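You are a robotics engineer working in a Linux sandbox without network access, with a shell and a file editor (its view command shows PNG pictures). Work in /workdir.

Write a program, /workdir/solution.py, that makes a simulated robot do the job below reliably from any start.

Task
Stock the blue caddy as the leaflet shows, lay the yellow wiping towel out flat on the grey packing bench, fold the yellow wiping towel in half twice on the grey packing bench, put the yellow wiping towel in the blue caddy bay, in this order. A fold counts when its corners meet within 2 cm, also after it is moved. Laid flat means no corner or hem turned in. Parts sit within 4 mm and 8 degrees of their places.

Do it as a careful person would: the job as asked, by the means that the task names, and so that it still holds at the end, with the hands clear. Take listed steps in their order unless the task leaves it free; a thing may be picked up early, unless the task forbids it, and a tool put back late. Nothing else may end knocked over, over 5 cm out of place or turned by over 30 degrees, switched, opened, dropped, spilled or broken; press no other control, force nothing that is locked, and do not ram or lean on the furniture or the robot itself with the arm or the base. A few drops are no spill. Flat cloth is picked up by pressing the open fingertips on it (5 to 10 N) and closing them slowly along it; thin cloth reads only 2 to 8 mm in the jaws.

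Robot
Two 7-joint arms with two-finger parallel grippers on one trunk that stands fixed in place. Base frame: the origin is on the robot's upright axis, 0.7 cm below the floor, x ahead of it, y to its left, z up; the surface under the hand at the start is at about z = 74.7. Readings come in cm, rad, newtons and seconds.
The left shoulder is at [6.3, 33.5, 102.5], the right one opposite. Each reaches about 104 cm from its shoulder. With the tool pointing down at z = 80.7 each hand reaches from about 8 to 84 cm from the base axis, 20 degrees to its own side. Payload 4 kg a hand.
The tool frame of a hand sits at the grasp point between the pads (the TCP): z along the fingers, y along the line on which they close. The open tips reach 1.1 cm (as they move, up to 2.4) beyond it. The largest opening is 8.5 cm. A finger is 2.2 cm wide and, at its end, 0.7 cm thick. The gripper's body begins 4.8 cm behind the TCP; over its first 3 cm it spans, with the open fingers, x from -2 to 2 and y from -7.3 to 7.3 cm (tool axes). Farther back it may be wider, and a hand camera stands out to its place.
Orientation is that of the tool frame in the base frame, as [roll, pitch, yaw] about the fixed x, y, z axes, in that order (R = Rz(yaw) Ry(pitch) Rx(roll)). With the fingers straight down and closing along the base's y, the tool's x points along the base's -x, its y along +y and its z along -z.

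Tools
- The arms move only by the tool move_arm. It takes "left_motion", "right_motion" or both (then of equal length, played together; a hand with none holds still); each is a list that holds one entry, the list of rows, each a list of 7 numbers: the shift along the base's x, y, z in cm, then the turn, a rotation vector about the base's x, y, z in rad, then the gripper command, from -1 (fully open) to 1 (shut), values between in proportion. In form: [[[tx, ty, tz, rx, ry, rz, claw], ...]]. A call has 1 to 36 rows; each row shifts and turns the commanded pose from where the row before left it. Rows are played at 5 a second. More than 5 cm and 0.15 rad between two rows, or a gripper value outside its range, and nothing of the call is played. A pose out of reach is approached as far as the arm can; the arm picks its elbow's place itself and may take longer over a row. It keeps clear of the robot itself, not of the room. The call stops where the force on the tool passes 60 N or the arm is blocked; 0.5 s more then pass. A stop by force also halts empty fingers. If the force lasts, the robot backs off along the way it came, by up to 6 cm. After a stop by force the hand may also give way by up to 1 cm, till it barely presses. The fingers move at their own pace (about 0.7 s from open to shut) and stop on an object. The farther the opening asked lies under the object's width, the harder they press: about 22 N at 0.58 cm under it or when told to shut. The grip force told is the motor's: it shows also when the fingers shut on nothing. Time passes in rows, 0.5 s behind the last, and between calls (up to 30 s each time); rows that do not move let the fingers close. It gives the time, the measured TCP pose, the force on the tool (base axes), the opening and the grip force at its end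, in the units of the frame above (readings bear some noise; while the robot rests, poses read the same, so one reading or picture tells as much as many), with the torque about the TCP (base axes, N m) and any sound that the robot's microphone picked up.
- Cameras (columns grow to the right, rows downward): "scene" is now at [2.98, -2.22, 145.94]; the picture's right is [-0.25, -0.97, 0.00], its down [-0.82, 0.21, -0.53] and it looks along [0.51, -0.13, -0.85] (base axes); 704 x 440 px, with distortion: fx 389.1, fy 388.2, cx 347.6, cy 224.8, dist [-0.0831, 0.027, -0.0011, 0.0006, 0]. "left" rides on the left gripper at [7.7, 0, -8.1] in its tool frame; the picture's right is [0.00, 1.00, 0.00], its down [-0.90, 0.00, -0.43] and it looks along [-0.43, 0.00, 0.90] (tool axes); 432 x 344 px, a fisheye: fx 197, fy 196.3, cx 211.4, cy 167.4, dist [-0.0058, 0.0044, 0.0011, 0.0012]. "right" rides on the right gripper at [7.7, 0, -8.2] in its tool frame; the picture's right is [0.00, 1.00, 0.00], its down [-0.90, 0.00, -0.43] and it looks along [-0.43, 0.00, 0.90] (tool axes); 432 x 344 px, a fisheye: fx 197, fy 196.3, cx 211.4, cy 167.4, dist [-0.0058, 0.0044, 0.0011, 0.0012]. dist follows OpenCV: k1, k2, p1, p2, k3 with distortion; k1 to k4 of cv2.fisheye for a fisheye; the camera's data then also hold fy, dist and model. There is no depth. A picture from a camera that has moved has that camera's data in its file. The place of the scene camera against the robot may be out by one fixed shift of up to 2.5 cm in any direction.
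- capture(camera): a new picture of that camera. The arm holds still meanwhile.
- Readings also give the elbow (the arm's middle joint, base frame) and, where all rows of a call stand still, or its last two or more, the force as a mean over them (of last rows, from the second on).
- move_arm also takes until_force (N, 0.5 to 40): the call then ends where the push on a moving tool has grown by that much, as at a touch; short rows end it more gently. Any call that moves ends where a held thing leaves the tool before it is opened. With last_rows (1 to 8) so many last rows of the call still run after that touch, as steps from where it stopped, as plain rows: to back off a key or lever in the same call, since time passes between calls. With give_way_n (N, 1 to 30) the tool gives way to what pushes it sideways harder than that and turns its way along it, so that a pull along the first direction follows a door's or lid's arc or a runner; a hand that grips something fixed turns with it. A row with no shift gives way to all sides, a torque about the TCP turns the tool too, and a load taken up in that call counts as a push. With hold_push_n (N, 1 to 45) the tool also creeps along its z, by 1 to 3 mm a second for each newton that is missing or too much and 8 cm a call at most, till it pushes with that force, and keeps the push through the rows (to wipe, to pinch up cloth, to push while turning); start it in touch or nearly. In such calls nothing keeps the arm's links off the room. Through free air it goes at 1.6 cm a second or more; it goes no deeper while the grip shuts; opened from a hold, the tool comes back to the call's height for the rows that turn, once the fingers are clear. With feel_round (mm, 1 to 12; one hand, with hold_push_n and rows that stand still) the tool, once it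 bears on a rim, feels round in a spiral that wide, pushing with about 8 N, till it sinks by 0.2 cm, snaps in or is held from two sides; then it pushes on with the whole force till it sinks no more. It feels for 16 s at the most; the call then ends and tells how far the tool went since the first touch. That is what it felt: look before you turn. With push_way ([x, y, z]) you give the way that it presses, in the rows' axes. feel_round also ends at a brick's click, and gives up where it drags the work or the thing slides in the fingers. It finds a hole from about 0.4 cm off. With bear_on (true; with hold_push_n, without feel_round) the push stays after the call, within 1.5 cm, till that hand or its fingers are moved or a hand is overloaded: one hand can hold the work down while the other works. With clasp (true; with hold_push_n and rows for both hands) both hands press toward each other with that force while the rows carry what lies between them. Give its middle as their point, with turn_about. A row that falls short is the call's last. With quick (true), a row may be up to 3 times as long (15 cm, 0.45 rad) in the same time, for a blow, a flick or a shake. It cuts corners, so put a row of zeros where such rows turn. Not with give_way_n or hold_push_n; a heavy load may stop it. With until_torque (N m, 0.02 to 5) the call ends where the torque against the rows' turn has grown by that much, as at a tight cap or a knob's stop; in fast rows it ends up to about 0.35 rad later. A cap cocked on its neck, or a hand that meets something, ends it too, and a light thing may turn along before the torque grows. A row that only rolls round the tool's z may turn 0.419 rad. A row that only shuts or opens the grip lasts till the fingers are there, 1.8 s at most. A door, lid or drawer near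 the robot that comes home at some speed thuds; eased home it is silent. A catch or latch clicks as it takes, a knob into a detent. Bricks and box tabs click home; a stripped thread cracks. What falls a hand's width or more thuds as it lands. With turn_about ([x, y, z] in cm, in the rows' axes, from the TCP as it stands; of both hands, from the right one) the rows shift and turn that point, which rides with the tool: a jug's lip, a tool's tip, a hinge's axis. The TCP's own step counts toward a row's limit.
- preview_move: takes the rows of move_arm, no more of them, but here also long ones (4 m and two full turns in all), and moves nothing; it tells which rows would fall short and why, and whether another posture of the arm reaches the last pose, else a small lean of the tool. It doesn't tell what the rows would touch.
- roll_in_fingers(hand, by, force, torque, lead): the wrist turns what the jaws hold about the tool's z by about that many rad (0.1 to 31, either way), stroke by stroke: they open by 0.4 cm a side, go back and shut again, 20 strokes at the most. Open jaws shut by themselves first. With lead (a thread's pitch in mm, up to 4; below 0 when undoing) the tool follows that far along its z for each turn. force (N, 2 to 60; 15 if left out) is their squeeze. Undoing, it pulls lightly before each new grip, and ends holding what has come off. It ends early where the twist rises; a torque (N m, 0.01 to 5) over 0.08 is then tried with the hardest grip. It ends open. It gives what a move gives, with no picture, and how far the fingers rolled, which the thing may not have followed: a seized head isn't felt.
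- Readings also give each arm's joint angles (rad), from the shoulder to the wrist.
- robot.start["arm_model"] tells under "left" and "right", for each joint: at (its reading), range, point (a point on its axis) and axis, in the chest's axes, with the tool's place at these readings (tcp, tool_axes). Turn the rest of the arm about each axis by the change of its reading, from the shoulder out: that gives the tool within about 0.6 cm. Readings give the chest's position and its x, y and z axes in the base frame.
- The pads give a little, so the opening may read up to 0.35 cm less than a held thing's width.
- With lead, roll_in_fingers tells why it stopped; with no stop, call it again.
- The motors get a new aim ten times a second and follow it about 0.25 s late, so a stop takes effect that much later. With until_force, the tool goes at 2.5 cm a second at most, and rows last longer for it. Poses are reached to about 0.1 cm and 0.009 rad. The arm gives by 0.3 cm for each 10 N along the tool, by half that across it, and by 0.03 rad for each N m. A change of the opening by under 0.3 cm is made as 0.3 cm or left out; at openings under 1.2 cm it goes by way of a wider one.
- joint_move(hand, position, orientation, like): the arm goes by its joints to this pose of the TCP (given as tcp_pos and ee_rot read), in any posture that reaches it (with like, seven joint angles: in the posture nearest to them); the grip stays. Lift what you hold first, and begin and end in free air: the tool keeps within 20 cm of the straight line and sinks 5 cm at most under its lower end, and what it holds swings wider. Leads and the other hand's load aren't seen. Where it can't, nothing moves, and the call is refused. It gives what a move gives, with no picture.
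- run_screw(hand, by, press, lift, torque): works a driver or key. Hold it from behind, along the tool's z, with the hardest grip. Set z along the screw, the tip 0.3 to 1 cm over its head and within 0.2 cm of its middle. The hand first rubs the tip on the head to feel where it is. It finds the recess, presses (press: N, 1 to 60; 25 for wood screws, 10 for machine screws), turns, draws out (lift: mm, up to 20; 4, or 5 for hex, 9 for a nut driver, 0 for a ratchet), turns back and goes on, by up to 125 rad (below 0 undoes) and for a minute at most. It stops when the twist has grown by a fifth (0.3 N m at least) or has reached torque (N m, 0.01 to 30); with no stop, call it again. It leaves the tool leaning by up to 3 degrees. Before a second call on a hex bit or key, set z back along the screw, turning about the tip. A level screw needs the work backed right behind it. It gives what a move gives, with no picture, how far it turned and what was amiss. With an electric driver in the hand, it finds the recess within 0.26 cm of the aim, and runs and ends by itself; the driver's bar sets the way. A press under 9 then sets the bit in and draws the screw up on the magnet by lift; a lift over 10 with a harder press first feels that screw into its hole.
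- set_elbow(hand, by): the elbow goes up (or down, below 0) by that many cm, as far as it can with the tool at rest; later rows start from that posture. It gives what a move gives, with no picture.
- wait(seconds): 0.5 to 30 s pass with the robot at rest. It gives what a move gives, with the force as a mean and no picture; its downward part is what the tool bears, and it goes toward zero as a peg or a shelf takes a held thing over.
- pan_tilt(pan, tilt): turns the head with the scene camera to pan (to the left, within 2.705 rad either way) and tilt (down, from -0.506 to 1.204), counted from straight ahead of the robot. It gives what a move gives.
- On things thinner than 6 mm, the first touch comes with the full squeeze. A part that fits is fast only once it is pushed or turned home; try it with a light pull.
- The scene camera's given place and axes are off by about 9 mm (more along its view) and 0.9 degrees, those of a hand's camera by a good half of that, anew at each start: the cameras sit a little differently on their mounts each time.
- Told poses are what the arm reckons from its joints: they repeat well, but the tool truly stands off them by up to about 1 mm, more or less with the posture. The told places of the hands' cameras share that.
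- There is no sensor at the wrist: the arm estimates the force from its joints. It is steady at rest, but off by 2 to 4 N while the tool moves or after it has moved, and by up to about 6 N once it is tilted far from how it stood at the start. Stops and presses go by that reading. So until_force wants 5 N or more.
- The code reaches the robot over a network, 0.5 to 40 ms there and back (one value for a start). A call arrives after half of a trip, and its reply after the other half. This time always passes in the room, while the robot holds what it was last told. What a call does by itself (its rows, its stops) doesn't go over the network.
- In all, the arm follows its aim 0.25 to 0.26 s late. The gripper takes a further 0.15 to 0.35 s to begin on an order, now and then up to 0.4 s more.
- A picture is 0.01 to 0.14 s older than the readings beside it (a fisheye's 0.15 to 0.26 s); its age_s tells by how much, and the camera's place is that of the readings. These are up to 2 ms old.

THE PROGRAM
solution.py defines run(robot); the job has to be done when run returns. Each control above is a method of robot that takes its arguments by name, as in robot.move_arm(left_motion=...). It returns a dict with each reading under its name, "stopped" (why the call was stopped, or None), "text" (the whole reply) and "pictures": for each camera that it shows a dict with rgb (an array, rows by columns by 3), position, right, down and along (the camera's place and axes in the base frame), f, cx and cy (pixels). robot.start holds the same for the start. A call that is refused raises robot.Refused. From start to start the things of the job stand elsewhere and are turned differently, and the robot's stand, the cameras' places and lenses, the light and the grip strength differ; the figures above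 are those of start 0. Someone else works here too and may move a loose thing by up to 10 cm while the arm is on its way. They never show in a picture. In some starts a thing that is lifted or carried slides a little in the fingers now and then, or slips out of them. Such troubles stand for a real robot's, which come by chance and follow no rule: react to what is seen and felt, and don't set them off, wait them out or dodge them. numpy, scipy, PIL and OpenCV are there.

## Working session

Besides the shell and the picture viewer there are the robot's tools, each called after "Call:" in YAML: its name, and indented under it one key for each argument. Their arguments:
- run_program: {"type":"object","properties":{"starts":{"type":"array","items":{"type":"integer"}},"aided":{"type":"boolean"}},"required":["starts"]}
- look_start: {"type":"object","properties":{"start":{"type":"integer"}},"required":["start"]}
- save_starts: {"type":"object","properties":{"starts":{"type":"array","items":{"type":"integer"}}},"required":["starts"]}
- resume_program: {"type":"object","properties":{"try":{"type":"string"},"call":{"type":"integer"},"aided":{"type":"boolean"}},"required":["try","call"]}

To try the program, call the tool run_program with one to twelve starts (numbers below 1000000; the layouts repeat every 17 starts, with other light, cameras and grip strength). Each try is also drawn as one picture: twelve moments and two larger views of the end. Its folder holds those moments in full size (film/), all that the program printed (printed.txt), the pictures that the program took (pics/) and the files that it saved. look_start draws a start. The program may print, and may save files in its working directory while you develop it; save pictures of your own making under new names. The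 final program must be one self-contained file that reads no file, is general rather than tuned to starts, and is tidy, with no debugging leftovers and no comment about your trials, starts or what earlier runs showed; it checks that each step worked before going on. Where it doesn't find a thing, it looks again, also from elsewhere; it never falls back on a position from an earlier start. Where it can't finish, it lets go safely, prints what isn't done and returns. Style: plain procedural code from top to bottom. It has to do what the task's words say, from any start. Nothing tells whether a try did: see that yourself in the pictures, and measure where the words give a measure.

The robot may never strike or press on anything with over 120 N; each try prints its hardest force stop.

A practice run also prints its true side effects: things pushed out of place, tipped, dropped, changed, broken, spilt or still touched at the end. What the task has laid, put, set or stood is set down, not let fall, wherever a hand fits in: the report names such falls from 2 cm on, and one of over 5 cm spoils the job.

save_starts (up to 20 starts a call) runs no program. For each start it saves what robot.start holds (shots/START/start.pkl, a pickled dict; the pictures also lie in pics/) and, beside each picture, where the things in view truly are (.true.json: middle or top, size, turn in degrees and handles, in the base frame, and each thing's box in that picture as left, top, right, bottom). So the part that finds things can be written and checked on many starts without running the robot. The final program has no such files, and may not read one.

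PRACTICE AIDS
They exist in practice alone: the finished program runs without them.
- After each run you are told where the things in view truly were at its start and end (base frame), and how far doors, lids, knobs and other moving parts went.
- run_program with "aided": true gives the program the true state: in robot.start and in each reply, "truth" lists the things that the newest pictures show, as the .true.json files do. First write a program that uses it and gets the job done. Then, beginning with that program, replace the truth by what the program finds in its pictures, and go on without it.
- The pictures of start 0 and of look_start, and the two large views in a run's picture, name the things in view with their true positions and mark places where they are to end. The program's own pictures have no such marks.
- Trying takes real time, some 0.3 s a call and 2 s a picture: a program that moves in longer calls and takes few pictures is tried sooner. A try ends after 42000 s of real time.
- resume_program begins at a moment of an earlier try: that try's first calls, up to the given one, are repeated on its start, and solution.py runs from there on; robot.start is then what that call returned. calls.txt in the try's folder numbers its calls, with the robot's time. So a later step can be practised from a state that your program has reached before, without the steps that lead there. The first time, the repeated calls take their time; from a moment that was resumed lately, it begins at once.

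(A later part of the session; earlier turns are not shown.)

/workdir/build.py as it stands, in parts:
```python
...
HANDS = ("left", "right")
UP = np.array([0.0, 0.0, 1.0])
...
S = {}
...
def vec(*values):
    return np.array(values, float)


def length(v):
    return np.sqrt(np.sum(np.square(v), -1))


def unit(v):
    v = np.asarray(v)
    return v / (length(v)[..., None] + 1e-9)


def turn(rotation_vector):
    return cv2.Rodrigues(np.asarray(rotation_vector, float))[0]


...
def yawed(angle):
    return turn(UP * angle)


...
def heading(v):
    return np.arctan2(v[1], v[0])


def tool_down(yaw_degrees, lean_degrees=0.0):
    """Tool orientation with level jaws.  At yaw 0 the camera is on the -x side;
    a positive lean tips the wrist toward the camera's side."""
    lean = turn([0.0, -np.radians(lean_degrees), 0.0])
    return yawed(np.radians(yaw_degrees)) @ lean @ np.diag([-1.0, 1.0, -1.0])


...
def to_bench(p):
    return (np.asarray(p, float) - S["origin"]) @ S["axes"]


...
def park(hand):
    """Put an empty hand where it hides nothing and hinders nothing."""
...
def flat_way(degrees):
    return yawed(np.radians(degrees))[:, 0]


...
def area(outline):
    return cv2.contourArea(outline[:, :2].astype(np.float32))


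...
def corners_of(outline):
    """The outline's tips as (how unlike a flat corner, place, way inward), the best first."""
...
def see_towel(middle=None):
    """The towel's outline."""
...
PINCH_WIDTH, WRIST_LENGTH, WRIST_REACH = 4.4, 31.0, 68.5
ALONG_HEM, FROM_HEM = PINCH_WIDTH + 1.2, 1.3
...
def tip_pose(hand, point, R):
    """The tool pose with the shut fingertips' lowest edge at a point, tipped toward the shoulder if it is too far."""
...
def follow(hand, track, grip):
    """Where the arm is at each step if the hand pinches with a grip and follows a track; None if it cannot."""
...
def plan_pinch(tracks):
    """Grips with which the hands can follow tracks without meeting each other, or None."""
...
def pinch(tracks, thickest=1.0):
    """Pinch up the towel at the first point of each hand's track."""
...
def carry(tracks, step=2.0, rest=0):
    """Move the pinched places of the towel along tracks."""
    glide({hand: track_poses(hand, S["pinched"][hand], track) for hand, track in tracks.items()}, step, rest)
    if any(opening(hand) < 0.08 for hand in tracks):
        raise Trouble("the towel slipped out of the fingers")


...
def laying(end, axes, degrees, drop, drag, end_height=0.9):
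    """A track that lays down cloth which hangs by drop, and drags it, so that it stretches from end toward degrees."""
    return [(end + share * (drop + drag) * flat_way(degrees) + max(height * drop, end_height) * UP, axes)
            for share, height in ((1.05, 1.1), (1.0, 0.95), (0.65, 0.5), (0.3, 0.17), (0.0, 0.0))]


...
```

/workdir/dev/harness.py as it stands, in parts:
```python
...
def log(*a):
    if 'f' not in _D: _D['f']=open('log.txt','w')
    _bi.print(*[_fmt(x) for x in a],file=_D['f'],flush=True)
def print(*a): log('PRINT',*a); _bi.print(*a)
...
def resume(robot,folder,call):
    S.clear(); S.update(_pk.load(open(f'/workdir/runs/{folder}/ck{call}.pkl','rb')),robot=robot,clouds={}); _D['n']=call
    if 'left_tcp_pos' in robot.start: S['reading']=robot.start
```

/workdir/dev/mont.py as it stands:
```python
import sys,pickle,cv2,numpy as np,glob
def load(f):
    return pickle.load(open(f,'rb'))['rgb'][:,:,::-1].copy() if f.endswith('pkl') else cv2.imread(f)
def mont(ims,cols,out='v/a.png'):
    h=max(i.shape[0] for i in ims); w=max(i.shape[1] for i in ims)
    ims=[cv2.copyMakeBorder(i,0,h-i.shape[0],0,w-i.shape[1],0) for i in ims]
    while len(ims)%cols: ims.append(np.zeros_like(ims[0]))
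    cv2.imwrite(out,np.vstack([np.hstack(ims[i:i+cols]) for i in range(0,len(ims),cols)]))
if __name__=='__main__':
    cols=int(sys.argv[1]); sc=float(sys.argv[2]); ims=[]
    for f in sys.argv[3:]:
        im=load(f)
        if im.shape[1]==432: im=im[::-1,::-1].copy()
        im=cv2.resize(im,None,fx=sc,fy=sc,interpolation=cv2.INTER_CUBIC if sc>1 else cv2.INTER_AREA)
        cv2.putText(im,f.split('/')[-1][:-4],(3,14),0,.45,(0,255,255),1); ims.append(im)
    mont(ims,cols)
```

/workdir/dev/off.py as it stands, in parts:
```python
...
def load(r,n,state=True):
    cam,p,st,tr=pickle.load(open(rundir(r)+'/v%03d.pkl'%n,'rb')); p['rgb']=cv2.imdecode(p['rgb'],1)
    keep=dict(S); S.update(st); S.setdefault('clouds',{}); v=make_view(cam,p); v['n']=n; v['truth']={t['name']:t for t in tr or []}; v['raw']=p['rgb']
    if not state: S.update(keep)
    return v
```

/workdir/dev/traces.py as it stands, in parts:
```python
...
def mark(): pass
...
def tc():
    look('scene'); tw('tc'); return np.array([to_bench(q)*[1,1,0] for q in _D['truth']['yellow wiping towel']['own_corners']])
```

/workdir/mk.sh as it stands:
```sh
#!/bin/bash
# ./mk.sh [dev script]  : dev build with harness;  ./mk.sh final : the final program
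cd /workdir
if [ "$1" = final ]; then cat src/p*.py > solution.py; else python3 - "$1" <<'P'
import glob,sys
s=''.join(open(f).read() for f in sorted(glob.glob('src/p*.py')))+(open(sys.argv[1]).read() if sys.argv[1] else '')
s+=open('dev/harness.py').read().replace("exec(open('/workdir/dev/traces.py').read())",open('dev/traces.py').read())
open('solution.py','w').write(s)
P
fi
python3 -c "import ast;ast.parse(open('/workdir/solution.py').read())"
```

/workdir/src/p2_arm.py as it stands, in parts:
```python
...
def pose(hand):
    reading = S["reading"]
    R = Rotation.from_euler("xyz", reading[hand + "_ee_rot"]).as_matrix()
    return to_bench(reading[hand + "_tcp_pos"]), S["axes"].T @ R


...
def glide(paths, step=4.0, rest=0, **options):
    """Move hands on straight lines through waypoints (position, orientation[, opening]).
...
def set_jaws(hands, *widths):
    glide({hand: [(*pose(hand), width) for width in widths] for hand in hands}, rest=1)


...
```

```bash
cd /workdir && cat dev/harness.py dev/traces.py dev/off.py dev/d2.py dev/d3.py dev/d4.py dev/pv.py dev/show.sh; sed -n '/^def unfurl/,$p' dev/p7_old.py
```

```text
# ===== development harness (not part of the final program) =====
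import pickle as _pk, time as _time, os as _os, copy as _copy, traceback as _tb, builtins as _bi, json as _json
np.set_printoptions(precision=2,suppress=True,linewidth=200)
_D={'n':0,'pic':0,'truth':{}}
_NAMES={'hydrometer':'bulb hydrometer','water bottle':'top-up water bottle','grease tub':'terminal grease tub','soda bottle':'soda wash bottle','minus adapter':'minus post adapter','plus adapter':'plus post adapter','fuse tube':'spare fuse tube','brush':'terminal brush'}
def _fmt(a):
    if isinstance(a,(float,np.floating)): return f'{a:.2f}'
    if isinstance(a,(tuple,list)): return '('+' '.join(_fmt(b) for b in a)+')'
    if isinstance(a,dict): return 'view%s'%a.get('n') if 'rgb' in a else '{'+' '.join(f'{k}:{_fmt(v)}' for k,v in a.items())+'}'
    if isinstance(a,np.ndarray) and a.shape==(3,3): return 'R(%.0f,%.0f,%.0f)'%(np.degrees(heading(a[:,1]))-90,np.degrees(np.arctan2(a[2,0]*-1,-a[2,2])),np.degrees(np.arcsin(a[2,1].clip(-1,1))))
    if isinstance(a,np.ndarray) and a.size>16: return 'arr%s'%(a.shape,)
    if callable(a): return a.__name__
    return ' '.join(str(a).split())
def log(*a):
    if 'f' not in _D: _D['f']=open('log.txt','w')
    _bi.print(*[_fmt(x) for x in a],file=_D['f'],flush=True)
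def print(*a): log('PRINT',*a); _bi.print(*a)
def _state(): return _copy.deepcopy({k:v for k,v in S.items() if k not in('robot','clouds')})
def true_part(name):
    t=_D['truth'].get(_NAMES[name])
    return None if t is None else (to_bench(t['centre']),t['tilt'],t['yaw'])
class _Robot:
    def __init__(s,r): s.r=r; s.start=r.start; s.Refused=r.Refused
    def __getattr__(s,name):
        def f(**k):
            _D['n']+=1
            if _D['n']>_D.get('limit',700) or _time.time()-_D.setdefault('t0',_time.time())>2400: raise RuntimeError('dev limit')
            try: r=getattr(s.r,name)(**k)
            except s.Refused as e: log('!! REFUSED',_D['n'],name,str(e)); raise
            if name=='capture':
                _D['truth'].update({t['name']:t for t in r.get('truth') or []}); _D['last_truth']=r.get('truth'); return r
            hands=[h for h in HANDS if h+'_motion' in k or k.get('hand')==h]
            old=S['reading']; S['reading']=r
            log('   #%d'%_D['n'],name[:5],'t%.0f'%r['time_s'],*[x for h in hands for x in (h[0],*pose(h),'F',np.round(r[h+'_wrist_force']).astype(int),'w',opening(h),'q3',joint_angles(h)[2],'ey',to_bench(r[h+'_elbow'])[1])],{a:b for a,b in k.items() if a.startswith(('until','hold','feel','give'))} or '')
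            S['reading']=old
            x=[l for l in r['text'].split('\n') if not l.startswith(('time_s','left_','right_','chest','head pan','taken','left joints allow','right joints allow','stops so far')) and 'as was asked' not in l]
            if x: log('!! NOTE',_D['n'],' | '.join(x))
            return r
        return f
_make_view=make_view
def make_view(camera,picture):
    _D['pic']+=1; v=_make_view(camera,picture); v['n']=_D['pic']
    p=dict(picture); p['rgb']=cv2.imencode('.png',p['rgb'])[1]
    _pk.dump((camera,p,_state(),_D.get('last_truth')),open('v%03d.pkl'%_D['pic'],'wb')); log('   #%d pic'%_D['n'],_D['pic'],camera)
    return v
def _trace(name,args=9,mark=False):
    if name not in globals(): return
    g=globals()[name]
    def f(*a,**k):
        t=_time.process_time()
        if mark:
            log('>>',name,*a[:args],'at call',_D['n']); _pk.dump(_state(),open('ck%d.pkl'%_D['n'],'wb'))
        try: r=g(*a,**k)
        except Trouble as e: log('!! TROUBLE in',name,str(e)); raise
        log(' =',name,*a[:args],'->',r,'[%.1fs]'%(_time.process_time()-t)); return r
    f.__name__=name; globals()[name]=f
exec(open('/workdir/dev/traces.py').read())
_run=globals().get('dev_run') or run
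def run(robot):
    try: _run(_Robot(robot))
    except Exception as e: log('!! CRASH',_tb.format_exc()[-900:]); _bi.print('CRASH',repr(e)[:100])
def resume(robot,folder,call):
    S.clear(); S.update(_pk.load(open(f'/workdir/runs/{folder}/ck{call}.pkl','rb')),robot=robot,clouds={}); _D['n']=call
    if 'left_tcp_pos' in robot.start: S['reading']=robot.start
for _n,_a in (('search_part',1),('measure_frame',0),('aim_head',0),('pick_up',1),('insert',1),('is_seated',1),('transfer',1)): _trace(_n,_a)
for _n in ('stock_part','survey'): _trace(_n,1,True)
_rc=refit_caddy
def refit_caddy(v):
    r=_rc(v); log(' = caddy',r,S['caddy']); return r
_mb=measure_bench
def measure_bench(v): _mb(v); log('BENCH',S['wall'],S['front'],S['back'],S['stand'])
_fp=fit_part
def fit_part(*a,**k): _D['fit']=r=_fp(*a,**k); return r
_ch=check_hold
def check_hold(name):
    hold=S['hold']; r=_ch(name); p,R=pose('left'); t=true_part(name); f=_D['fit']
    log('HOLD',name[:5],r,'dfoot',f[0]-p-R@hold[0],'dax',(f[1]-R@hold[1])[:2],'s',f[2],*(['T',t[0]-p-R@(hold[0]+hold[1]*part_height(name)/2),t[1]] if t else []),'w',opening('left'),'pic',_D['pic']-1); return r
_is=is_seated
def is_seated(name):
    _D['fit']=None; r=_is(name); t=true_part(name); f=_D['fit']
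    if f: log('SEAT',name[:5],r,f[0]-seat(name),f[1][:2],f[2],*(['T',t[0]-seat(name)-UP*part_height(name)/2,t[1]] if t else []))
    return r
def mark(): pass
def tw(tag=''):
    t={t['name']:t for t in _D.get('last_truth') or []}.get('yellow wiping towel')
    if t: log('TW',tag,'pic',_D['pic'],' '.join('(%.1f %.1f %.1f)'%tuple(to_bench(q)) for q in t['own_corners']),'open',t['lies_open'],'top',t['top_z']-S['origin'][2])
_carry=carry
def carry(*a,**k):
    _carry(*a,**k)
    if _D.get('film',True): look('scene'); tw('carry')
_st=see_towel
def see_towel(*a): r=_st(*a); tw('see'); return r
for _n in ('mark','unfurl','lay_out','fold','stow'): _trace(_n,0,True)
_trace('plan_pinch',0)
_pinch=pinch
def pinch(tracks,*a,**k):
    try: _pinch(tracks,*a,**k)
    finally:
        if _D.get('film',True):
            for h in tracks: look(h)

def tc():
    look('scene'); tw('tc'); return np.array([to_bench(q)*[1,1,0] for q in _D['truth']['yellow wiping towel']['own_corners']])
# offline helpers: load the solution's parts and old exploration pictures
import sys,glob,pickle,os,time,json
sys.path[:0]=['/workdir','/workdir/dev']
exec(compile(''.join(open(f).read() for f in sorted(glob.glob('/workdir/src/p*.py'))),'/workdir/build.py','exec'))
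open('/workdir/build.py','w').write(''.join(open(f).read() for f in sorted(glob.glob('/workdir/src/p*.py'))))
from mont import mont
from tab import truth as start_truth
np.set_printoptions(precision=2,suppress=True,linewidth=170)
def true_frame(st):
    c=start_truth(st)['blue call-out caddy']
    S.update(origin=vec(*c['centre'][:2],c['foot_top_z'][0]),axes=yawed(np.radians(c['yaw']+90)),mount={k:np.zeros(6) for k in ('left','right','scene')})
def old_view(f):
    p=pickle.load(open(f,'rb')); r={}
    for h in HANDS:
        r[h+'_tcp_pos']=p['tool'][h][0]; r[h+'_ee_rot']=Rotation.from_matrix(p['tool'][h][1]).as_euler('xyz'); r[h+'_grip_width']=p['width'][h]
    S['reading']=r
    return make_view(p['cam'],p)
def bgr(view,k=1,mask=True):
    im=np.clip(view['rgb'][:,:,::-1]*150,0,255).astype('u1')
    im=cv2.resize(im,None,fx=k,fy=k,interpolation=cv2.INTER_CUBIC)
    if mask: cv2.drawContours(im,cv2.findContours(cv2.resize(view['clear'].astype('u1'),None,fx=k,fy=k,interpolation=0),cv2.RETR_LIST,2)[0],-1,(0,160,0),1)
    return im
def dots(im,px,k=1,c=(255,0,255),r=0):
    for u in np.reshape(px,(-1,2)):
        if np.abs(u).max()<5000: cv2.circle(im,tuple(np.round((u+.5)*k-.5).astype(int).tolist()),r,c,-1)
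NAMES={'hydrometer':'bulb hydrometer','water bottle':'top-up water bottle','grease tub':'terminal grease tub','soda bottle':'soda wash bottle','minus adapter':'minus post adapter','plus adapter':'plus post adapter','fuse tube':'spare fuse tube','brush':'terminal brush'}
def cal_frame(st):
    true_frame(st); y=pickle.load(open('/workdir/dev/cal.pkl','rb'))[st]
    S['origin']=S['origin']+S['axes']@y[:3]; S['axes']=S['axes']@yawed(y[3]); S['mount']['left']=y[4:]
def true_feet(st):
    T=start_truth(st); return {n:to_bench([*T[m]['centre'][:2],T[m]['foot_top_z'][0]]) for n,m in NAMES.items()}
class Fake:
    def __init__(s,st): s.start=pickle.load(open(f'/workdir/shots/{st}/start.pkl','rb'))
    def capture(s,camera): return s.start
def rundir(r): return glob.glob('/workdir/runs/'+r+'*')[0] if not os.path.isdir('/workdir/runs/'+r) else '/workdir/runs/'+r
def load(r,n,state=True):
    cam,p,st,tr=pickle.load(open(rundir(r)+'/v%03d.pkl'%n,'rb')); p['rgb']=cv2.imdecode(p['rgb'],1)
    keep=dict(S); S.update(st); S.setdefault('clouds',{}); v=make_view(cam,p); v['n']=n; v['truth']={t['name']:t for t in tr or []}; v['raw']=p['rgb']
    if not state: S.update(keep)
    return v
def dev_run(robot):
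    begin(robot); find_caddy(); park("right"); measure_frame(); park("left"); aim_head(); survey()
    for name in HOLES: stock_part(name)
    park("left"); look("scene")
def prep(robot):
    begin(robot); find_caddy(); park("right"); measure_frame(); park("left"); aim_head()
    S.update(wall=32.6,front=-20.4,back=39.2,stand=vec(-.5,21.2,0),stocked=list(HOLES),parts={n:(seat(n),UP) for n in HOLES})
    choose_site(); log('SITE',S['site'],S['heaps'])
def dev_run(robot):
    prep(robot); c=corners_of(see_towel()); log(c[:4]); unfurl(c[0]); park('right'); o=see_towel(); log(area(o),corners_of(o)); mark()

def mid_fold(ends,end,deg,drag):
    # ends: {hand: end of crease}; end: where the crease's middle is laid; deg: way the cloth trails
    across=unit(ends['left']-ends['right']); half=length(ends['left']-ends['right'])/2-FROM_HEM; m=(ends['left']+ends['right'])/2
    twist=(np.radians(deg+90)-heading(across)+np.pi/2+S.get('bias',0))%np.pi-np.pi/2-S.get('bias',0); ax=yawed(heading(across)+np.pi/2); tr={}
    for h,k in (('left',1),('right',-1)):
        o=k*half*across; T=yawed(twist); lay=laying(end+T@o+2*flat_way(deg),T@ax,deg,15,drag,1.2)
        tip=turn(np.cross(flat_way(deg),UP)*.5); lay[-2:]=[(p,tip@a) for p,a in lay[-2:]]
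        tr[h]=[(m+o+ax[:,0]*PINCH_WIDTH/2,ax),(m+o+19*UP,ax),(m+yawed(twist/2)@o+20*UP,yawed(twist/2)@ax),(lay[0][0]+3*UP,T@ax)]+lay
    pinch(tr,2); carry({h:tr[h][1:2] for h in HANDS},rest=2); carry({h:tr[h][2:5] for h in HANDS},rest=4); carry({h:tr[h][5:] for h in HANDS},step=1.5); release(HANDS,False)
    park('right'); o=see_towel(); log(area(o),corners_of(o)); mark(); return o
def dev_run(robot):
    resume(robot,'021_start16',180); A,B,C,D=tc(); S['bias']=-.3
    o=mid_fold({'left':(A+B)/2+vec(.6,0,0),'right':(C+D)/2},vec(-19,-29.5,0),0,5)
    c=np.array([c[1] for c in corners_of(o)[:4]]); m=c.mean(0); A,B,C,D=tc(); m[1]=(A+B+C+D)[1]/4; u=unit(A+B-C-D); n=np.cross(u,UP)
    s=((o-m)@n)[np.abs((o-m)@u)<1]; S['bias']=0
    mid_fold({'left':m+s.max()*n,'right':m+s.min()*n},vec(-9,-38,0),90,5)
# python3 dev/pv.py RUN [first [last]] : all pictures of a towel run: scene crops, pinch close-ups, rectified top views
exec(open('/workdir/dev/off.py').read())
r=sys.argv[1]; ims=[]; W=int(os.environ.get('W',240)); top=False
ns=[int(x) for x in sys.argv[2].split(',')] if ',' in ''.join(sys.argv[2:3]) else range(int(sys.argv[2]) if sys.argv[2:] else 1,int(sys.argv[3])+1 if sys.argv[3:] else 999)
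for n in ns:
    if not os.path.exists(rundir(r)+'/v%03d.pkl'%n): break
    v=load(r,n); cam=v['camera']; was=top; top=cam!='scene' and cam not in S.get('pinched',{}) and pose(cam)[0][2]>12
    if cam=='scene' and was and isinstance(ns,range): continue
    raw=np.clip(v['rgb'][:,:,::-1]*160,0,255).astype('u1'); t=v['truth'].get('yellow wiping towel')
    if top:
        c=to_bench(t['centre']) if t else vec(0,-29,0); h=22 if not t or t['lies_open']>.36 else 15; k=W/2/h
        g=grid(c[0]+h-np.arange(W)/k,c[1]+h-np.arange(W)/k,[.6])[:,:,0]; im=np.ascontiguousarray(sample(raw,project(v,g)))
        for q in t['own_corners'] if t else []:
            q=to_bench(q); cv2.circle(im,(int((c[1]+h-q[1])*k),int((c[0]+h-q[0])*k)),1,(255,0,255),-1)
    else:
        if cam=='scene': u,w=project(v,vec(-2,-24,5)); k=W/240*389/v['f']
        else: p,R=pose(cam); u,w=project(v,p+2*R[:,2]); k=W/150
        im=cv2.warpAffine(raw,np.array([[k,0,W/2-k*u],[0,k,W/2-k*w]]),(W,W),flags=cv2.INTER_CUBIC)
    cv2.putText(im,str(n),(3,14),0,.45,(0,0,255),1); ims.append(im)
mont(ims,min(len(ims),int(os.environ.get('C',5))))
#!/bin/bash
# dev/show.sh RUN : condensed towel log
grep -v " pic [0-9]* [lrs][eic]\|CRASH\|plan_pinch.*\[0" runs/$1*/log.txt | sed -n "/${2:->>}/,\$p" | awk '/^ *#/{ if ($0 ~ /hold_push/) print; else last=$0; next} /^TW carry|^!!/{if(last)print last; last=""} {print}' | sed 's/ q3 [-0-9.]* ey [-0-9.]*//g; s/move_ //' | cut -c1-${3:-170}
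def unfurl(corner):
    """From one corner of a heap, get two neighbouring corners into the hands and lay the towel out.

    Hung from a corner, the towel shows the opposite one.  Held by the first corner
    and a point beside the opposite one, it lies in two unequal halves, and a
    neighbour of the first corner sticks out alone.
    """
    site, square = S["site"], square_tracks(-1, 5)
    anchor = site + vec(-12, -14, 0)
    trail = corner_start(corner, 12) + [(site + vec(8, 0, 30), 70), (site + vec(14, 4, 44), 30),
                                        (site + vec(12, 3, 38), 30), (site + vec(-14, -10, 8), 30)]
    halves = {"right": [(anchor + vec(0, 8, 22), 20)] + laying(anchor, 100, 22, 1, 12, 2.0),
              "left": laying(anchor + 32.5 * flat_way(10), 100, 22, 1, 10, 2.0)}
    pinch({"right": trail + halves["right"] + square["right"]})
    carry({"right": trail[1:4]}, step=3.0, rest=3)
    carry({"right": trail[4:]})

    outline = see_towel(site + vec(10, 8, 0))
    tail = np.argmax((outline - anchor) @ flat_way(30))
    before, hem, after = (outline[(tail - round(k / CELL)) % len(outline)] * [1, 1, 0] for k in (10, 8, 6))
    point = hem + 1.2 * np.cross(UP, unit(after - before))
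    start = [(point, 30), (halves["right"][0][0] + 29 * flat_way(15), 20)]
    pinch({"left": start + halves["left"]}, np.degrees(heading(after - before)) + 60)
    carry({"left": start[1:] + halves["left"][:1], "right": halves["right"][:2]}, rest=3)
    carry({"left": halves["left"][1:], "right": halves["right"][2:]})
    release(["left"])

    tips = [tip for tip in corners_of(see_towel(site + vec(4, 6, 0))) if abs(length(tip[1] - anchor) - TOWEL + 2) < 4]
    if not tips:
        raise Trouble("no second corner shows")
    start = corner_start(max(tips, key=lambda tip: heading(tip[1] - anchor)), 20)
    pinch({"left": start + square["left"]})
    carry({"left": start[1:] + square["left"][:1], "right": [(anchor + 20 * UP, 30)] + square["right"][:1]}, rest=4)
    carry({hand: square[hand][1:] for hand in HANDS})
    release(HANDS)


def spread(corners, side, drag):
    """Lift the towel by two neighbouring corners and lay it out."""
    square = square_tracks(side, drag)
    tracks = {hand: corner_start(corner, 14) for hand, corner in zip(HANDS, corners)}
    across = corners[0][1] - corners[1][1]
    twist = wrapped(np.pi / 2 - heading(across))
    for hand, sign in zip(HANDS, (1, -1)):
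        for share, height in ((0.1, 0.9), (0.55, 1.05)):
            offset = sign * (TOWEL / 2 - INSET) * yawed(share * twist) @ unit(across)
            tracks[hand].append((S["site"] + offset + height * TOWEL * UP, tracks[hand][0][1] + np.degrees(share * twist)))
        tracks[hand] += square[hand]
    pinch(tracks)
    carry({hand: tracks[hand][1:5] for hand in HANDS}, rest=4)
    carry({hand: tracks[hand][5:] for hand in HANDS})
    release(HANDS)
```

View /workdir/start0/pics/000_scene.png

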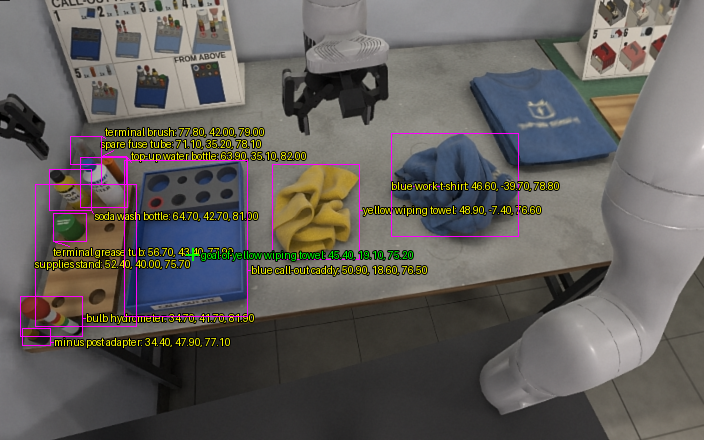

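```bash
cd /workdir && python3 dev/pv.py 017 && dev/show.sh 017 | head -70; sed -n '/^def corner_start/,/^def unfurl/p' dev/p7_old.py
```

```text
>> unfurl at call 31
#36 t72 r [ 9.45 -34.4 2.72] R(-85,-0,0) F [-2 0 6] w 0.48 {hold_push_n:7}
#38 t78 r [ 10.9 -24.71 46.17] R(-150,-25,0) F [ 0 0 -3] w 0.45 
TW carry pic 2 (11.7 -23.4 15.4) (16.1 -21.2 0.9) (6.9 -23.0 15.8) (8.6 -25.7 44.2) open 0.14 top 45.03
#40 t85 r [-16.94 -38.72 10.37] R(-150,-0,0) F [2 0 0] w 0.45 
TW carry pic 3 (3.5 -30.3 0.8) (15.9 -19.1 0.3) (-0.4 -28.5 0.2) (-19.9 -40.2 9.4) open 0.49 top 9.43
TW see pic 5 (3.5 -30.3 0.8) (15.9 -19.1 0.3) (-0.4 -28.5 0.2) (-19.8 -40.1 9.4) open 0.49 top 9.43
#50 t112 l [ 15.96 -27.45 2.87] R(-0,16,-0) F [-2 1 7] w 0.51 {hold_push_n:7}
#52 t118 l [ 13.12 -13.28 26.25] R(-20,16,0) F [-4 -1 1] w 0.51 r [-19.12 -18.79 26.48] R(-168,-0,0) F [ 0 -1 -1] w 0.45 
TW carry pic 7 (-3.0 -19.2 0.3) (16.8 -9.4 20.0) (1.5 -13.6 4.0) (-22.4 -19.4 25.3) open 0.24 top 25.33
#54 t123 l [ 17.23 -36.96 4.62] R(-20,23,-2) F [-3 2 0] w 0.51 r [-14.93 -42.8 4.38] R(-168,-0,-0) F [0 2 0] w 0.45 
TW carry pic 8 (-3.2 -19.1 0.3) (21.4 -32.6 0.3) (3.6 -21.2 0.3) (-18.3 -43.4 3.2) open 0.51 top 3.63
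TW see pic 10 (-3.2 -19.1 0.3) (21.4 -32.6 0.3) (3.6 -21.2 0.3) (-18.3 -43.3 3.2) open 0.51 top 3.93
#67 t155 l [ -2.81 -20.32 2.82] R(-264,-0,-0) F [-2 -1 7] w 0.63 {hold_push_n:7}
#69 t163 l [ 17.23 -16.59 35.38] R(-223,-19,-7) F [-3 1 -1] w 0.45 r [ 17.55 -40.42 35.55] R(-137,-12,7) F [-2 0 -2] w 0.45 
TW carry pic 12 (16.7 -15.8 32.9) (17.8 -12.6 9.0) (16.5 -40.7 3.9) (15.2 -42.6 33.7) open 0.19 top 34.93
#71 t170 l [-15.6 -16.25 3.16] R(-224,0,-0) F [-1 0 2] w 0.45 r [-15.64 -41.1 3.13] R(-135,-0,0) F [2 0 2] w 0.45 
TW carry pic 13 (-16.9 -15.2 1.0) (2.5 -14.4 0.3) (13.8 -42.2 0.3) (-18.3 -43.4 1.8) open 0.74 top 3.03
= unfurl -> None [1.7s]
TW see pic 15 (-18.2 -13.6 0.3) (2.5 -14.4 0.3) (13.8 -42.2 0.3) (-18.4 -44.1 0.4) open 0.79 top 2.93
870.78 ((3.45 [ 13.62 -42.17 0. ] [-0.76 0.65 0. ]) (13.10 [-18.29 -44.11 0. ] [0.73 0.68 0. ]) (14.73 [ 2.65 -14.8 0. ] [ 0.22 -0.98 0. ]) (22.43 [-19.21 -14.01 0. ] [ 0
>> mark at call 81
= mark -> None [0.0s]
def corner_start(corner, height):
    """The beginning of a track that lifts a corner."""
    _, place, inward = corner
    return [(place + INSET * inward + z * UP, np.degrees(heading(inward))) for z in (0, height)]


def unfurl(corner):
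```

View /workdir/v/a.png

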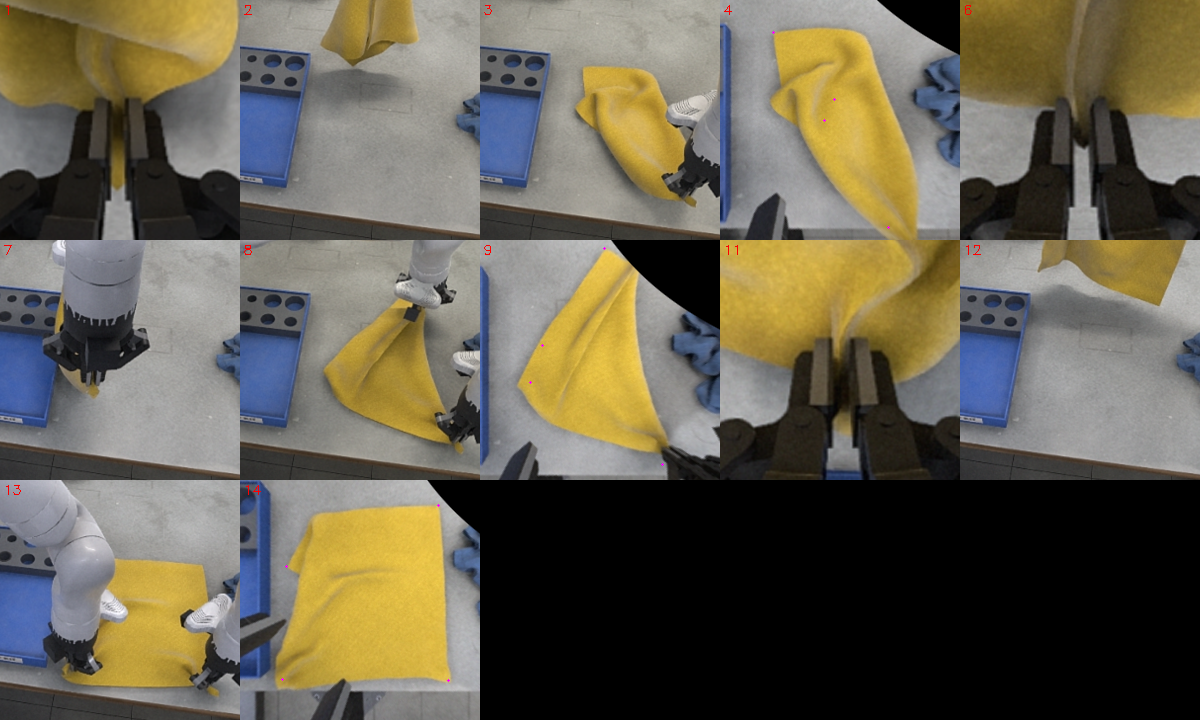

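```bash
cd /workdir && cat > t.py <<'E'
exec(open('dev/off.py').read())
v=load('027',1)
A,B,C,D=[to_bench(q)*[1,1,0] for q in v['truth']['yellow wiping towel']['own_corners']]
print(A,B,C,D,to_bench([0,0,0]),np.degrees(heading(S['axes'][:,0])))
def tracks(ends,end,deg,drag,bias,tipa):
    across=unit(ends['left']-ends['right']); half=length(ends['left']-ends['right'])/2-FROM_HEM; m=(ends['left']+ends['right'])/2
    twist=(np.radians(deg+90)-heading(across)+np.pi/2+bias)%np.pi-np.pi/2-bias; ax=yawed(heading(across)+np.pi/2); tr={}
    for h,k in (('left',1),('right',-1)):
        o=k*half*across; T=yawed(twist); lay=laying(end+T@o+2*flat_way(deg),T@ax,deg,15,drag,1.2)
        tip=turn(np.cross(flat_way(deg),UP)*tipa); lay[-2:]=[(p,tip@a) for p,a in lay[-2:]]
        tr[h]=[(m+o+ax[:,0]*PINCH_WIDTH/2,ax),(m+o+19*UP,ax),(m+yawed(twist/2)@o+20*UP,yawed(twist/2)@ax),(lay[0][0]+3*UP,T@ax)]+lay
    return tr
for tipa in (.5,0):
    tr=tracks({'left':(A+B)/2+vec(.6,0,0),'right':(C+D)/2},vec(-19,-29.5,0),0,5,-.3,tipa)
    for h in HANDS:
        print(h,[p for p,a in tr[h]])
        print([(l,f) for l in range(-48,49,8) for f in (90,270) if follow(h,tr[h],tool_down(f,l)) is not None])
    print(plan_pinch(tr))
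E
time python3 t.py
```

```text
[ 14.66 -12.81   0.  ] [ 14.18 -46.61   0.  ] [-18.91 -45.64   0.  ] [-18.64 -12.54   0.  ] [-50.77 -21.09 -73.97] 0.8047449372969507
left [array([ 13.76, -27.49,   0.  ]), array([ 13.72, -29.69,  19.  ]), array([  9.25, -18.47,  20.  ]), array([  4. , -13.9,  19.5]), array([  4. , -13.9,  16.5]), array([  3.  , -13.9 ,  14.25]), array([ -4. , -13.9,   7.5]), array([-11.  , -13.9 ,   2.55]), array([-17. , -13.9,   1.2])]
[(-40, 90), (-32, 90), (-24, 90), (-16, 90), (16, 270), (24, 270), (32, 270), (40, 270), (48, 270)]
right [array([-17.44, -26.92,   0.  ]), array([-17.48, -29.12,  19.  ]), array([-13.01, -40.33,  20.  ]), array([  4. , -45.1,  19.5]), array([  4. , -45.1,  16.5]), array([  3.  , -45.1 ,  14.25]), array([ -4. , -45.1,   7.5]), array([-11.  , -45.1 ,   2.55]), array([-17. , -45.1,   1.2])]
[(-32, 270), (24, 90), (32, 90), (40, 90), (48, 90)]
None
left [array([ 13.76, -27.49,   0.  ]), array([ 13.72, -29.69,  19.  ]), array([  9.25, -18.47,  20.  ]), array([  4. , -13.9,  19.5]), array([  4. , -13.9,  16.5]), array([  3.  , -13.9 ,  14.25]), array([ -4. , -13.9,   7.5]), array([-11.  , -13.9 ,   2.55]), array([-17. , -13.9,   1.2])]
[(-48, 90), (-40, 90), (-32, 90), (-24, 90), (-16, 90), (-8, 90), (8, 270), (16, 270), (24, 270), (32, 270), (40, 270), (48, 270)]
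right [array([-17.44, -26.92,   0.  ]), array([-17.48, -29.12,  19.  ]), array([-13.01, -40.33,  20.  ]), array([  4. , -45.1,  19.5]), array([  4. , -45.1,  16.5]), array([  3.  , -45.1 ,  14.25]), array([ -4. , -45.1,   7.5]), array([-11.  , -45.1 ,   2.55]), array([-17. , -45.1,   1.2])]
[(-32, 270), (-24, 90), (-16, 90), (-8, 90), (0, 90), (8, 90), (16, 90), (24, 90), (32, 90), (40, 90), (48, 90)]
{'right': array([[-0.  , -1.  , -0.  ],
       [-0.99,  0.  , -0.14],
       [ 0.14,  0.  , -0.99]]), 'left': array([[-0.  , -1.  , -0.  ],
       [-0.99,  0.  , -0.14],
       [ 0.14,  0.  , -0.99]])}
real	0m20.435s
user	0m20.422s
sys	0m0.055s
```

```bash
cd /workdir && sed -i 's/UP)\*.5); lay/UP)*S["tipa"]); lay/; s/S\[.bias.\]=-.3/S["bias"]=-.3; S["tipa"]=0/; s/S\[.bias.\]=0$/S["bias"]=0; S["tipa"]=.4/' dev/d4.py && ./mk.sh dev/d4.py && grep -n tipa dev/d4.py
```

```text
8:        tip=turn(np.cross(flat_way(deg),UP)*S["tipa"]); lay[-2:]=[(p,tip@a) for p,a in lay[-2:]]
13:    resume(robot,'021_start16',180); A,B,C,D=tc(); S["bias"]=-.3; S["tipa"]=0
16:    s=((o-m)@n)[np.abs((o-m)@u)<1]; S["bias"]=0; S["tipa"]=.4
```

Call:
resume_program:
  try: "021_start16"
  call: 180
  aided: true

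```text
start 16: the program ran to its end; ended at 573 s after 59 calls; force stops 0; side effects: none; picture: runs/028_start16/film.png
truly, at the start (base frame, cm): soda wash bottle middle [81.4, 35.7, 79.7], turned -110.0 degrees; top-up water bottle middle [61.7, 39.7, 81.2], turned -89.0 degrees; terminal grease tub middle [53.6, 47.2, 77.2], turned -89.0 degrees; bulb hydrometer middle [53.7, 39.6, 81.7], turned -89.0 degrees; spare fuse tube middle [31.7, 38.8, 77.3], turned 103.0 degrees; plus post adapter middle [45.7, 39.5, 76.9], turned -89.0 degrees; minus post adapter middle [35.4, 51.6, 76.4], turned 9.0 degrees; terminal brush middle [62.2, 46.8, 78.8], turned 139.0 degrees; yellow wiping towel middle [51.3, -4.2, 75.9], its own corners [[49.7, -8.0, 74.3], [41.2, -3.1, 74.3], [47.7, 4.4, 76.2], [60.5, -15.9, 74.3]], 30% lying open; grey packing bench top [70.4, -15.1, 74.0], turned -89.0 degrees; blue caddy bay top [45.0, 21.8, 74.5], turned -89.0 degrees; supplies stand middle [49.7, 43.3, 74.9], turned -89.0 degrees; blue call-out caddy middle [50.5, 21.8, 75.8], turned -89.0 degrees; blue work t-shirt middle [52.3, -36.6, 78.1], its own corners (two of the hem, then the upper outer ends) [[56.5, -23.0, 74.1], [54.2, -36.6, 74.1], [44.6, -28.1, 74.2], [60.1, -29.6, 74.1]], the middle of its top edge [51.7, -50.6, 74.9], 13% lying open
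truly, at the end (base frame, cm): soda wash bottle middle [81.4, 35.7, 79.7], turned -110.0 degrees; top-up water bottle middle [61.7, 39.7, 81.2], turned -89.0 degrees; terminal grease tub middle [53.6, 47.2, 77.2], turned -89.0 degrees; bulb hydrometer middle [53.7, 39.6, 81.7], turned -89.0 degrees; spare fuse tube middle [31.7, 38.8, 77.3], turned 103.0 degrees; plus post adapter middle [45.7, 39.5, 76.9], turned -89.0 degrees; minus post adapter middle [35.4, 51.6, 76.4], turned 9.0 degrees; terminal brush middle [62.2, 46.8, 78.8], turned 139.0 degrees; yellow wiping towel middle [40.9, -8.1, 75.6], its own corners [[43.7, 3.2, 74.3], [49.5, 1.3, 74.3], [49.4, -3.4, 74.3], [44.1, -2.5, 74.7]], 29% lying open; grey packing bench top [70.4, -15.1, 74.0], turned -89.0 degrees; blue caddy bay top [45.0, 21.8, 74.5], turned -89.0 degrees; blue work t-shirt middle [52.3, -36.6, 78.1], its own corners (two of the hem, then the upper outer ends) [[54.8, -22.1, 74.1], [54.2, -36.6, 74.1], [44.6, -28.1, 74.2], [60.1, -29.6, 74.1]], the middle of its top edge [51.7, -50.6, 74.9], 13% lying open; supplies stand middle [49.7, 43.3, 74.9], turned -89.0 degrees; blue call-out caddy middle [50.5, 21.8, 75.8], turned -89.0 degrees
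```

```bash
cd /workdir && python3 dev/pv.py 028 && dev/show.sh 028 TW | head -70
```

```text
TW tc pic 1 (14.7 -12.8 0.4) (14.2 -46.6 0.3) (-18.9 -45.6 0.4) (-18.6 -12.5 0.4) open 0.99 top 1.13
#188 t450 l [ 13.48 -27.77 2.8 ] R(-181,-8,0) F [-2 -2 6] w 0.60 {hold_push_n:7}
#191 t460 r [-17.71 -27.09 2.7 ] R(-181,-8,-0) F [-1 -5 8] w 0.57 {hold_push_n:7}
#194 t463 l [ 13.25 -29.46 21.36] R(-181,-13,4) F [-3 -1 -1] w 0.39 r [-17.86 -28.92 21.25] R(-181,-8,-0) F [ 0 0 -3] w 0.51 
TW carry pic 4 (15.5 -28.0 3.9) (15.4 -28.8 3.8) (-18.0 -28.5 3.7) (-18.3 -27.4 3.7) open 0.09 top 20.63
#196 t469 l [ 4. -14.24 18.97] R(-90,-8,0) F [-2 0 0] w 0.39 r [ 3.94 -45.38 18.99] R(-90,-8,0) F [ 0 0 -2] w 0.48 
TW carry pic 5 (3.1 -12.0 1.3) (4.1 -12.4 1.3) (3.6 -45.6 1.4) (2.6 -45.8 1.4) open 0.11 top 18.03
#198 t475 l [-17. -14.26 3.86] R(-90,-8,-0) F [-1 -1 3] w 0.39 r [-17.09 -45.4 3.77] R(-90,-8,-0) F [ 2 0 -1] w 0.48 
TW carry pic 6 (-3.0 -11.9 0.3) (-1.8 -11.8 0.6) (-1.8 -45.6 0.8) (-2.4 -45.7 0.3) open 0.49 top 2.93
TW see pic 8 (-2.9 -11.9 0.3) (-1.8 -11.8 0.5) (-1.8 -45.6 0.8) (-2.4 -45.7 0.3) open 0.50 top 2.23
558.83 ((1.86 [-17.82 -12.02 0. ] [ 0.68 -0.73 0. ]) (6.33 [ -1.8 -45.74 0. ] [-0.71 0.7 0. ]) (7.95 [-18.03 -46.37 0. ] [0.66 0.75 0. ]) (8.10 [ -1.93 -12.11 0. ] [-0.7 
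>> mark at call 208
= mark -> None [0.0s]
TW tc pic 9 (-2.9 -11.9 0.3) (-1.8 -11.8 0.5) (-1.8 -45.6 0.8) (-2.4 -45.7 0.3) open 0.50 top 2.23
= plan_pinch -> {left:R(-245,32,0) right:R(-115,-24,0)} [8.3s]
#216 t524 l [ -1.22 -26.16 3.01] R(-155,32,0) F [-1 -2 7] w 0.00 {hold_push_n:7}
#219 t532 l [ -1.25 -26.08 3.13] R(-154,32,-0) F [-1 -6 11] w 0.51 {hold_push_n:10}
#222 t541 r [-15.04 -27.12 3.01] R(-25,-23,-0) F [ 5 -4 7] w 0.72 {hold_push_n:7}
#225 t545 l [ -1.2 -28. 21.57] R(-154,31,2) F [-4 -1 -1] w 0.51 r [-15.39 -29.07 21.39] R(-25,-24,0) F [ 4 1 -3] w 0.72 
TW carry pic 12 (-6.9 -26.5 0.3) (-1.1 -28.5 4.1) (-4.0 -29.4 4.0) (-7.5 -33.3 0.3) open 0.12 top 20.53
#227 t548 l [ -0.98 -14.55 19.09] R(-155,32,0) F [-2 0 2] w 0.51 r [-15.11 -15.5 19.07] R(-25,-24,-0) F [4 0 0] w 0.72 
TW carry pic 13 (-7.1 -13.1 0.3) (-1.1 -14.1 1.5) (-3.4 -17.5 1.7) (-7.8 -18.1 0.3) open 0.14 top 18.13
#229 t554 l [ -1.5 -35.67 3.83] R(-153,17,-1) F [-4 1 2] w 0.51 r [-15.03 -37.15 3.68] R(-27,-34,21) F [3 3 2] w 0.72 
TW carry pic 14 (-6.8 -19.4 0.3) (-1.6 -21.0 0.3) (-1.4 -25.3 0.3) (-6.8 -24.6 1.0) open 0.27 top 4.43
TW see pic 16 (-7.0 -18.5 0.3) (-1.3 -20.5 0.3) (-1.4 -25.2 0.3) (-6.7 -24.2 0.7) open 0.29 top 4.53
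311.67 ((3.10 [-19.4 -23. 0. ] [ 0.89 -0.45 0. ]) (8.20 [ -0.61 -38.61 0. ] [-0.74 0.68 0. ]) (8.94 [ -1.81 -20.8 0. ] [-0.58 -0.81 0. ]) (19.21 [-15.94 -38.06 0. ] [0.83
>> mark at call 239
= mark -> None [0.0s]
```

View /workdir/v/a.png

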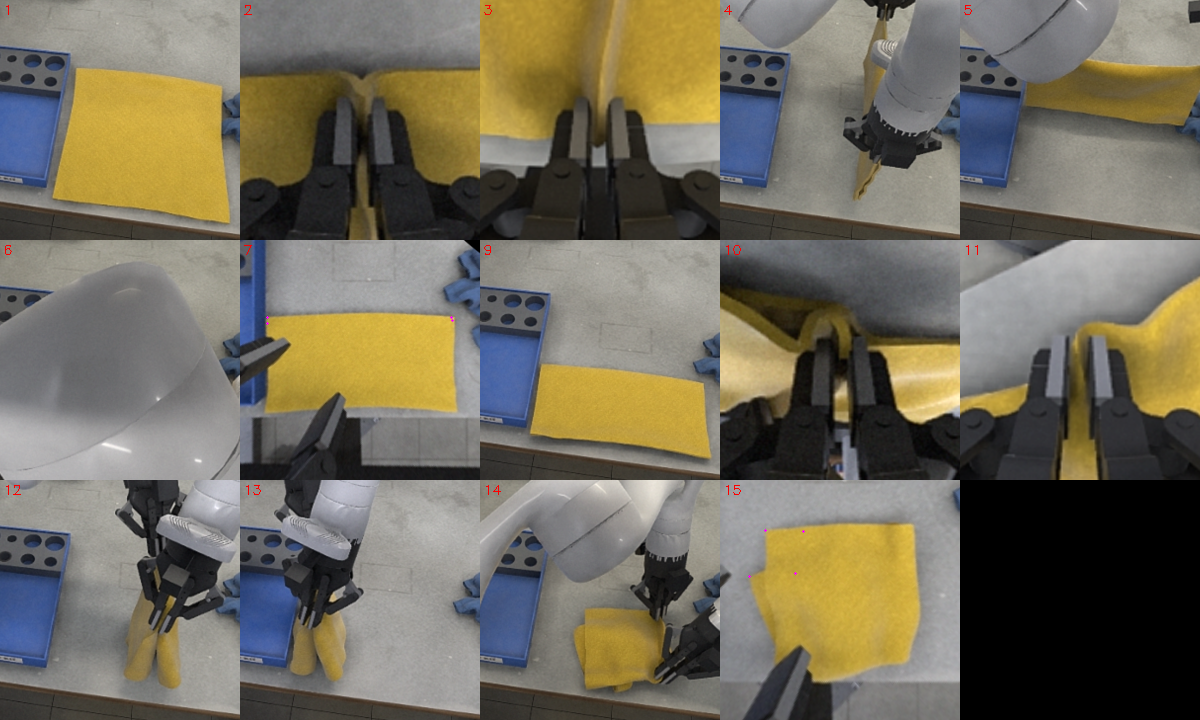

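```bash
cd /workdir
cat > dev/d4.py <<'E'
def let_go():
    set_jaws(HANDS,2.6)
    glide({h:[(pose(h)[0]-4*pose(h)[1][:,2],pose(h)[1])] for h in HANDS},step=1.0)
    glide({h:[tip_pose(h,pose(h)[0]*[1,1,0]+17*UP,pose(h)[1])] for h in HANDS}); S['pinched'].clear()
def mid_fold(ends,end,deg,drag,tipa,inset,width,bias=0,eh=1.7):
    global PINCH_WIDTH
    PINCH_WIDTH=width
    across=unit(ends['left']-ends['right']); half=length(ends['left']-ends['right'])/2-inset; m=(ends['left']+ends['right'])/2
    twist=(np.radians(deg+90)-heading(across)+np.pi/2+bias)%np.pi-np.pi/2-bias; ax=yawed(heading(across)+np.pi/2); tr={}
    for h,k in (('left',1),('right',-1)):
        o=k*half*across; T=yawed(twist); lay=laying(end+T@o+2*flat_way(deg),T@ax,deg,17-width/2,drag,eh)
        lay=[(p,turn(np.cross(flat_way(deg),UP)*tipa*s)@a) for (p,a),s in zip(lay,(.2,.2,.6,1,1))]
        tr[h]=[(m+o+ax[:,0]*PINCH_WIDTH/2,ax),(m+o+19*UP,ax),(m+yawed(twist/2)@o+20*UP,yawed(twist/2)@ax),(lay[0][0]+3*UP,T@ax)]+lay
    pinch(tr,2); carry({h:tr[h][1:2] for h in HANDS},rest=2); carry({h:tr[h][2:5] for h in HANDS},rest=4); carry({h:tr[h][5:] for h in HANDS},step=1.5); let_go()
    park('right'); o=see_towel(); log(area(o),corners_of(o)); mark(); return o
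def second(o):
    A,B,C,D=tc(); u=unit(A+B-C-D); n=np.cross(UP,u); m=(A+B+C+D)/4
    s=((o-m)@n)[np.abs((o-m)@u)<1]
    return {'left':m+s.max()*n,'right':m+s.min()*n}
def dev_run(robot):
    resume(robot,'021_start16',180); A,B,C,D=tc()
    o=mid_fold({'left':(A+B)/2+vec(.6,0,0),'right':(C+D)/2},vec(-2,-37,0),90,5,.7,1.5,4.4)
    mid_fold(second(o),vec(-6,-28,0),0,5,.8,2.6,6.0)
E
./mk.sh dev/d4.py
```

```text
(no output)
```

Call:
resume_program:
  try: "021_start16"
  call: 180
  aided: true

```text
start 16: the program ran to its end; ended at 433 s after 3 calls; force stops 0; side effects: none; picture: runs/029_start16/film.png
truly, at the start (base frame, cm): soda wash bottle middle [81.4, 35.7, 79.7], turned -110.0 degrees; top-up water bottle middle [61.7, 39.7, 81.2], turned -89.0 degrees; terminal grease tub middle [53.6, 47.2, 77.2], turned -89.0 degrees; bulb hydrometer middle [53.7, 39.6, 81.7], turned -89.0 degrees; spare fuse tube middle [31.7, 38.8, 77.3], turned 103.0 degrees; plus post adapter middle [45.7, 39.5, 76.9], turned -89.0 degrees; minus post adapter middle [35.4, 51.6, 76.4], turned 9.0 degrees; terminal brush middle [62.2, 46.8, 78.8], turned 139.0 degrees; yellow wiping towel middle [51.3, -4.2, 75.9], its own corners [[49.7, -8.0, 74.3], [41.2, -3.1, 74.3], [47.7, 4.4, 76.2], [60.5, -15.9, 74.3]], 30% lying open; grey packing bench top [70.4, -15.1, 74.0], turned -89.0 degrees; blue caddy bay top [45.0, 21.8, 74.5], turned -89.0 degrees; supplies stand middle [49.7, 43.3, 74.9], turned -89.0 degrees; blue call-out caddy middle [50.5, 21.8, 75.8], turned -89.0 degrees; blue work t-shirt middle [52.3, -36.6, 78.1], its own corners (two of the hem, then the upper outer ends) [[56.5, -23.0, 74.1], [54.2, -36.6, 74.1], [44.6, -28.1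, 74.2], [60.1, -29.6, 74.1]], the middle of its top edge [51.7, -50.6, 74.9], 13% lying open
truly, at the end (base frame, cm): soda wash bottle middle [81.4, 35.7, 79.7], turned -110.0 degrees; top-up water bottle middle [61.7, 39.7, 81.2], turned -89.0 degrees; terminal grease tub middle [53.6, 47.2, 77.2], turned -89.0 degrees; bulb hydrometer middle [53.7, 39.6, 81.7], turned -89.0 degrees; spare fuse tube middle [31.7, 38.8, 77.3], turned 103.0 degrees; plus post adapter middle [45.7, 39.5, 76.9], turned -89.0 degrees; minus post adapter middle [35.4, 51.6, 76.4], turned 9.0 degrees; terminal brush middle [62.2, 46.8, 78.8], turned 139.0 degrees; yellow wiping towel middle [49.2, -7.6, 74.3], its own corners [[65.3, 9.2, 74.4], [65.3, -24.6, 74.3], [32.2, -24.1, 74.4], [32.0, 9.0, 74.4]], 99% lying open; grey packing bench top [70.4, -15.1, 74.0], turned -89.0 degrees; blue caddy bay top [45.0, 21.8, 74.5], turned -89.0 degrees; blue work t-shirt middle [52.3, -36.6, 78.1], its own corners (two of the hem, then the upper outer ends) [[53.9, -22.3, 74.1], [54.2, -36.6, 74.1], [44.6, -28.1, 74.2], [60.1, -29.6, 74.1]], the middle of its top edge [51.7, -50.6, 74.9], 13% lying open; supplies stand middle [49.7, 43.3, 74.9], turned -89.0 degrees; blue call-out caddy middle [50.5, 21.8, 75.8], turned -89.0 degrees
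CRASH Trouble('the towel cannot be reached there')
```

```bash
cd /workdir && python3 dev/pv.py 029 && dev/show.sh 029 TW | head -70
```

```text
TW tc pic 1 (14.7 -12.8 0.4) (14.2 -46.6 0.3) (-18.9 -45.6 0.4) (-18.6 -12.5 0.4) open 0.99 top 1.13
= plan_pinch -> None [4.4s]
```

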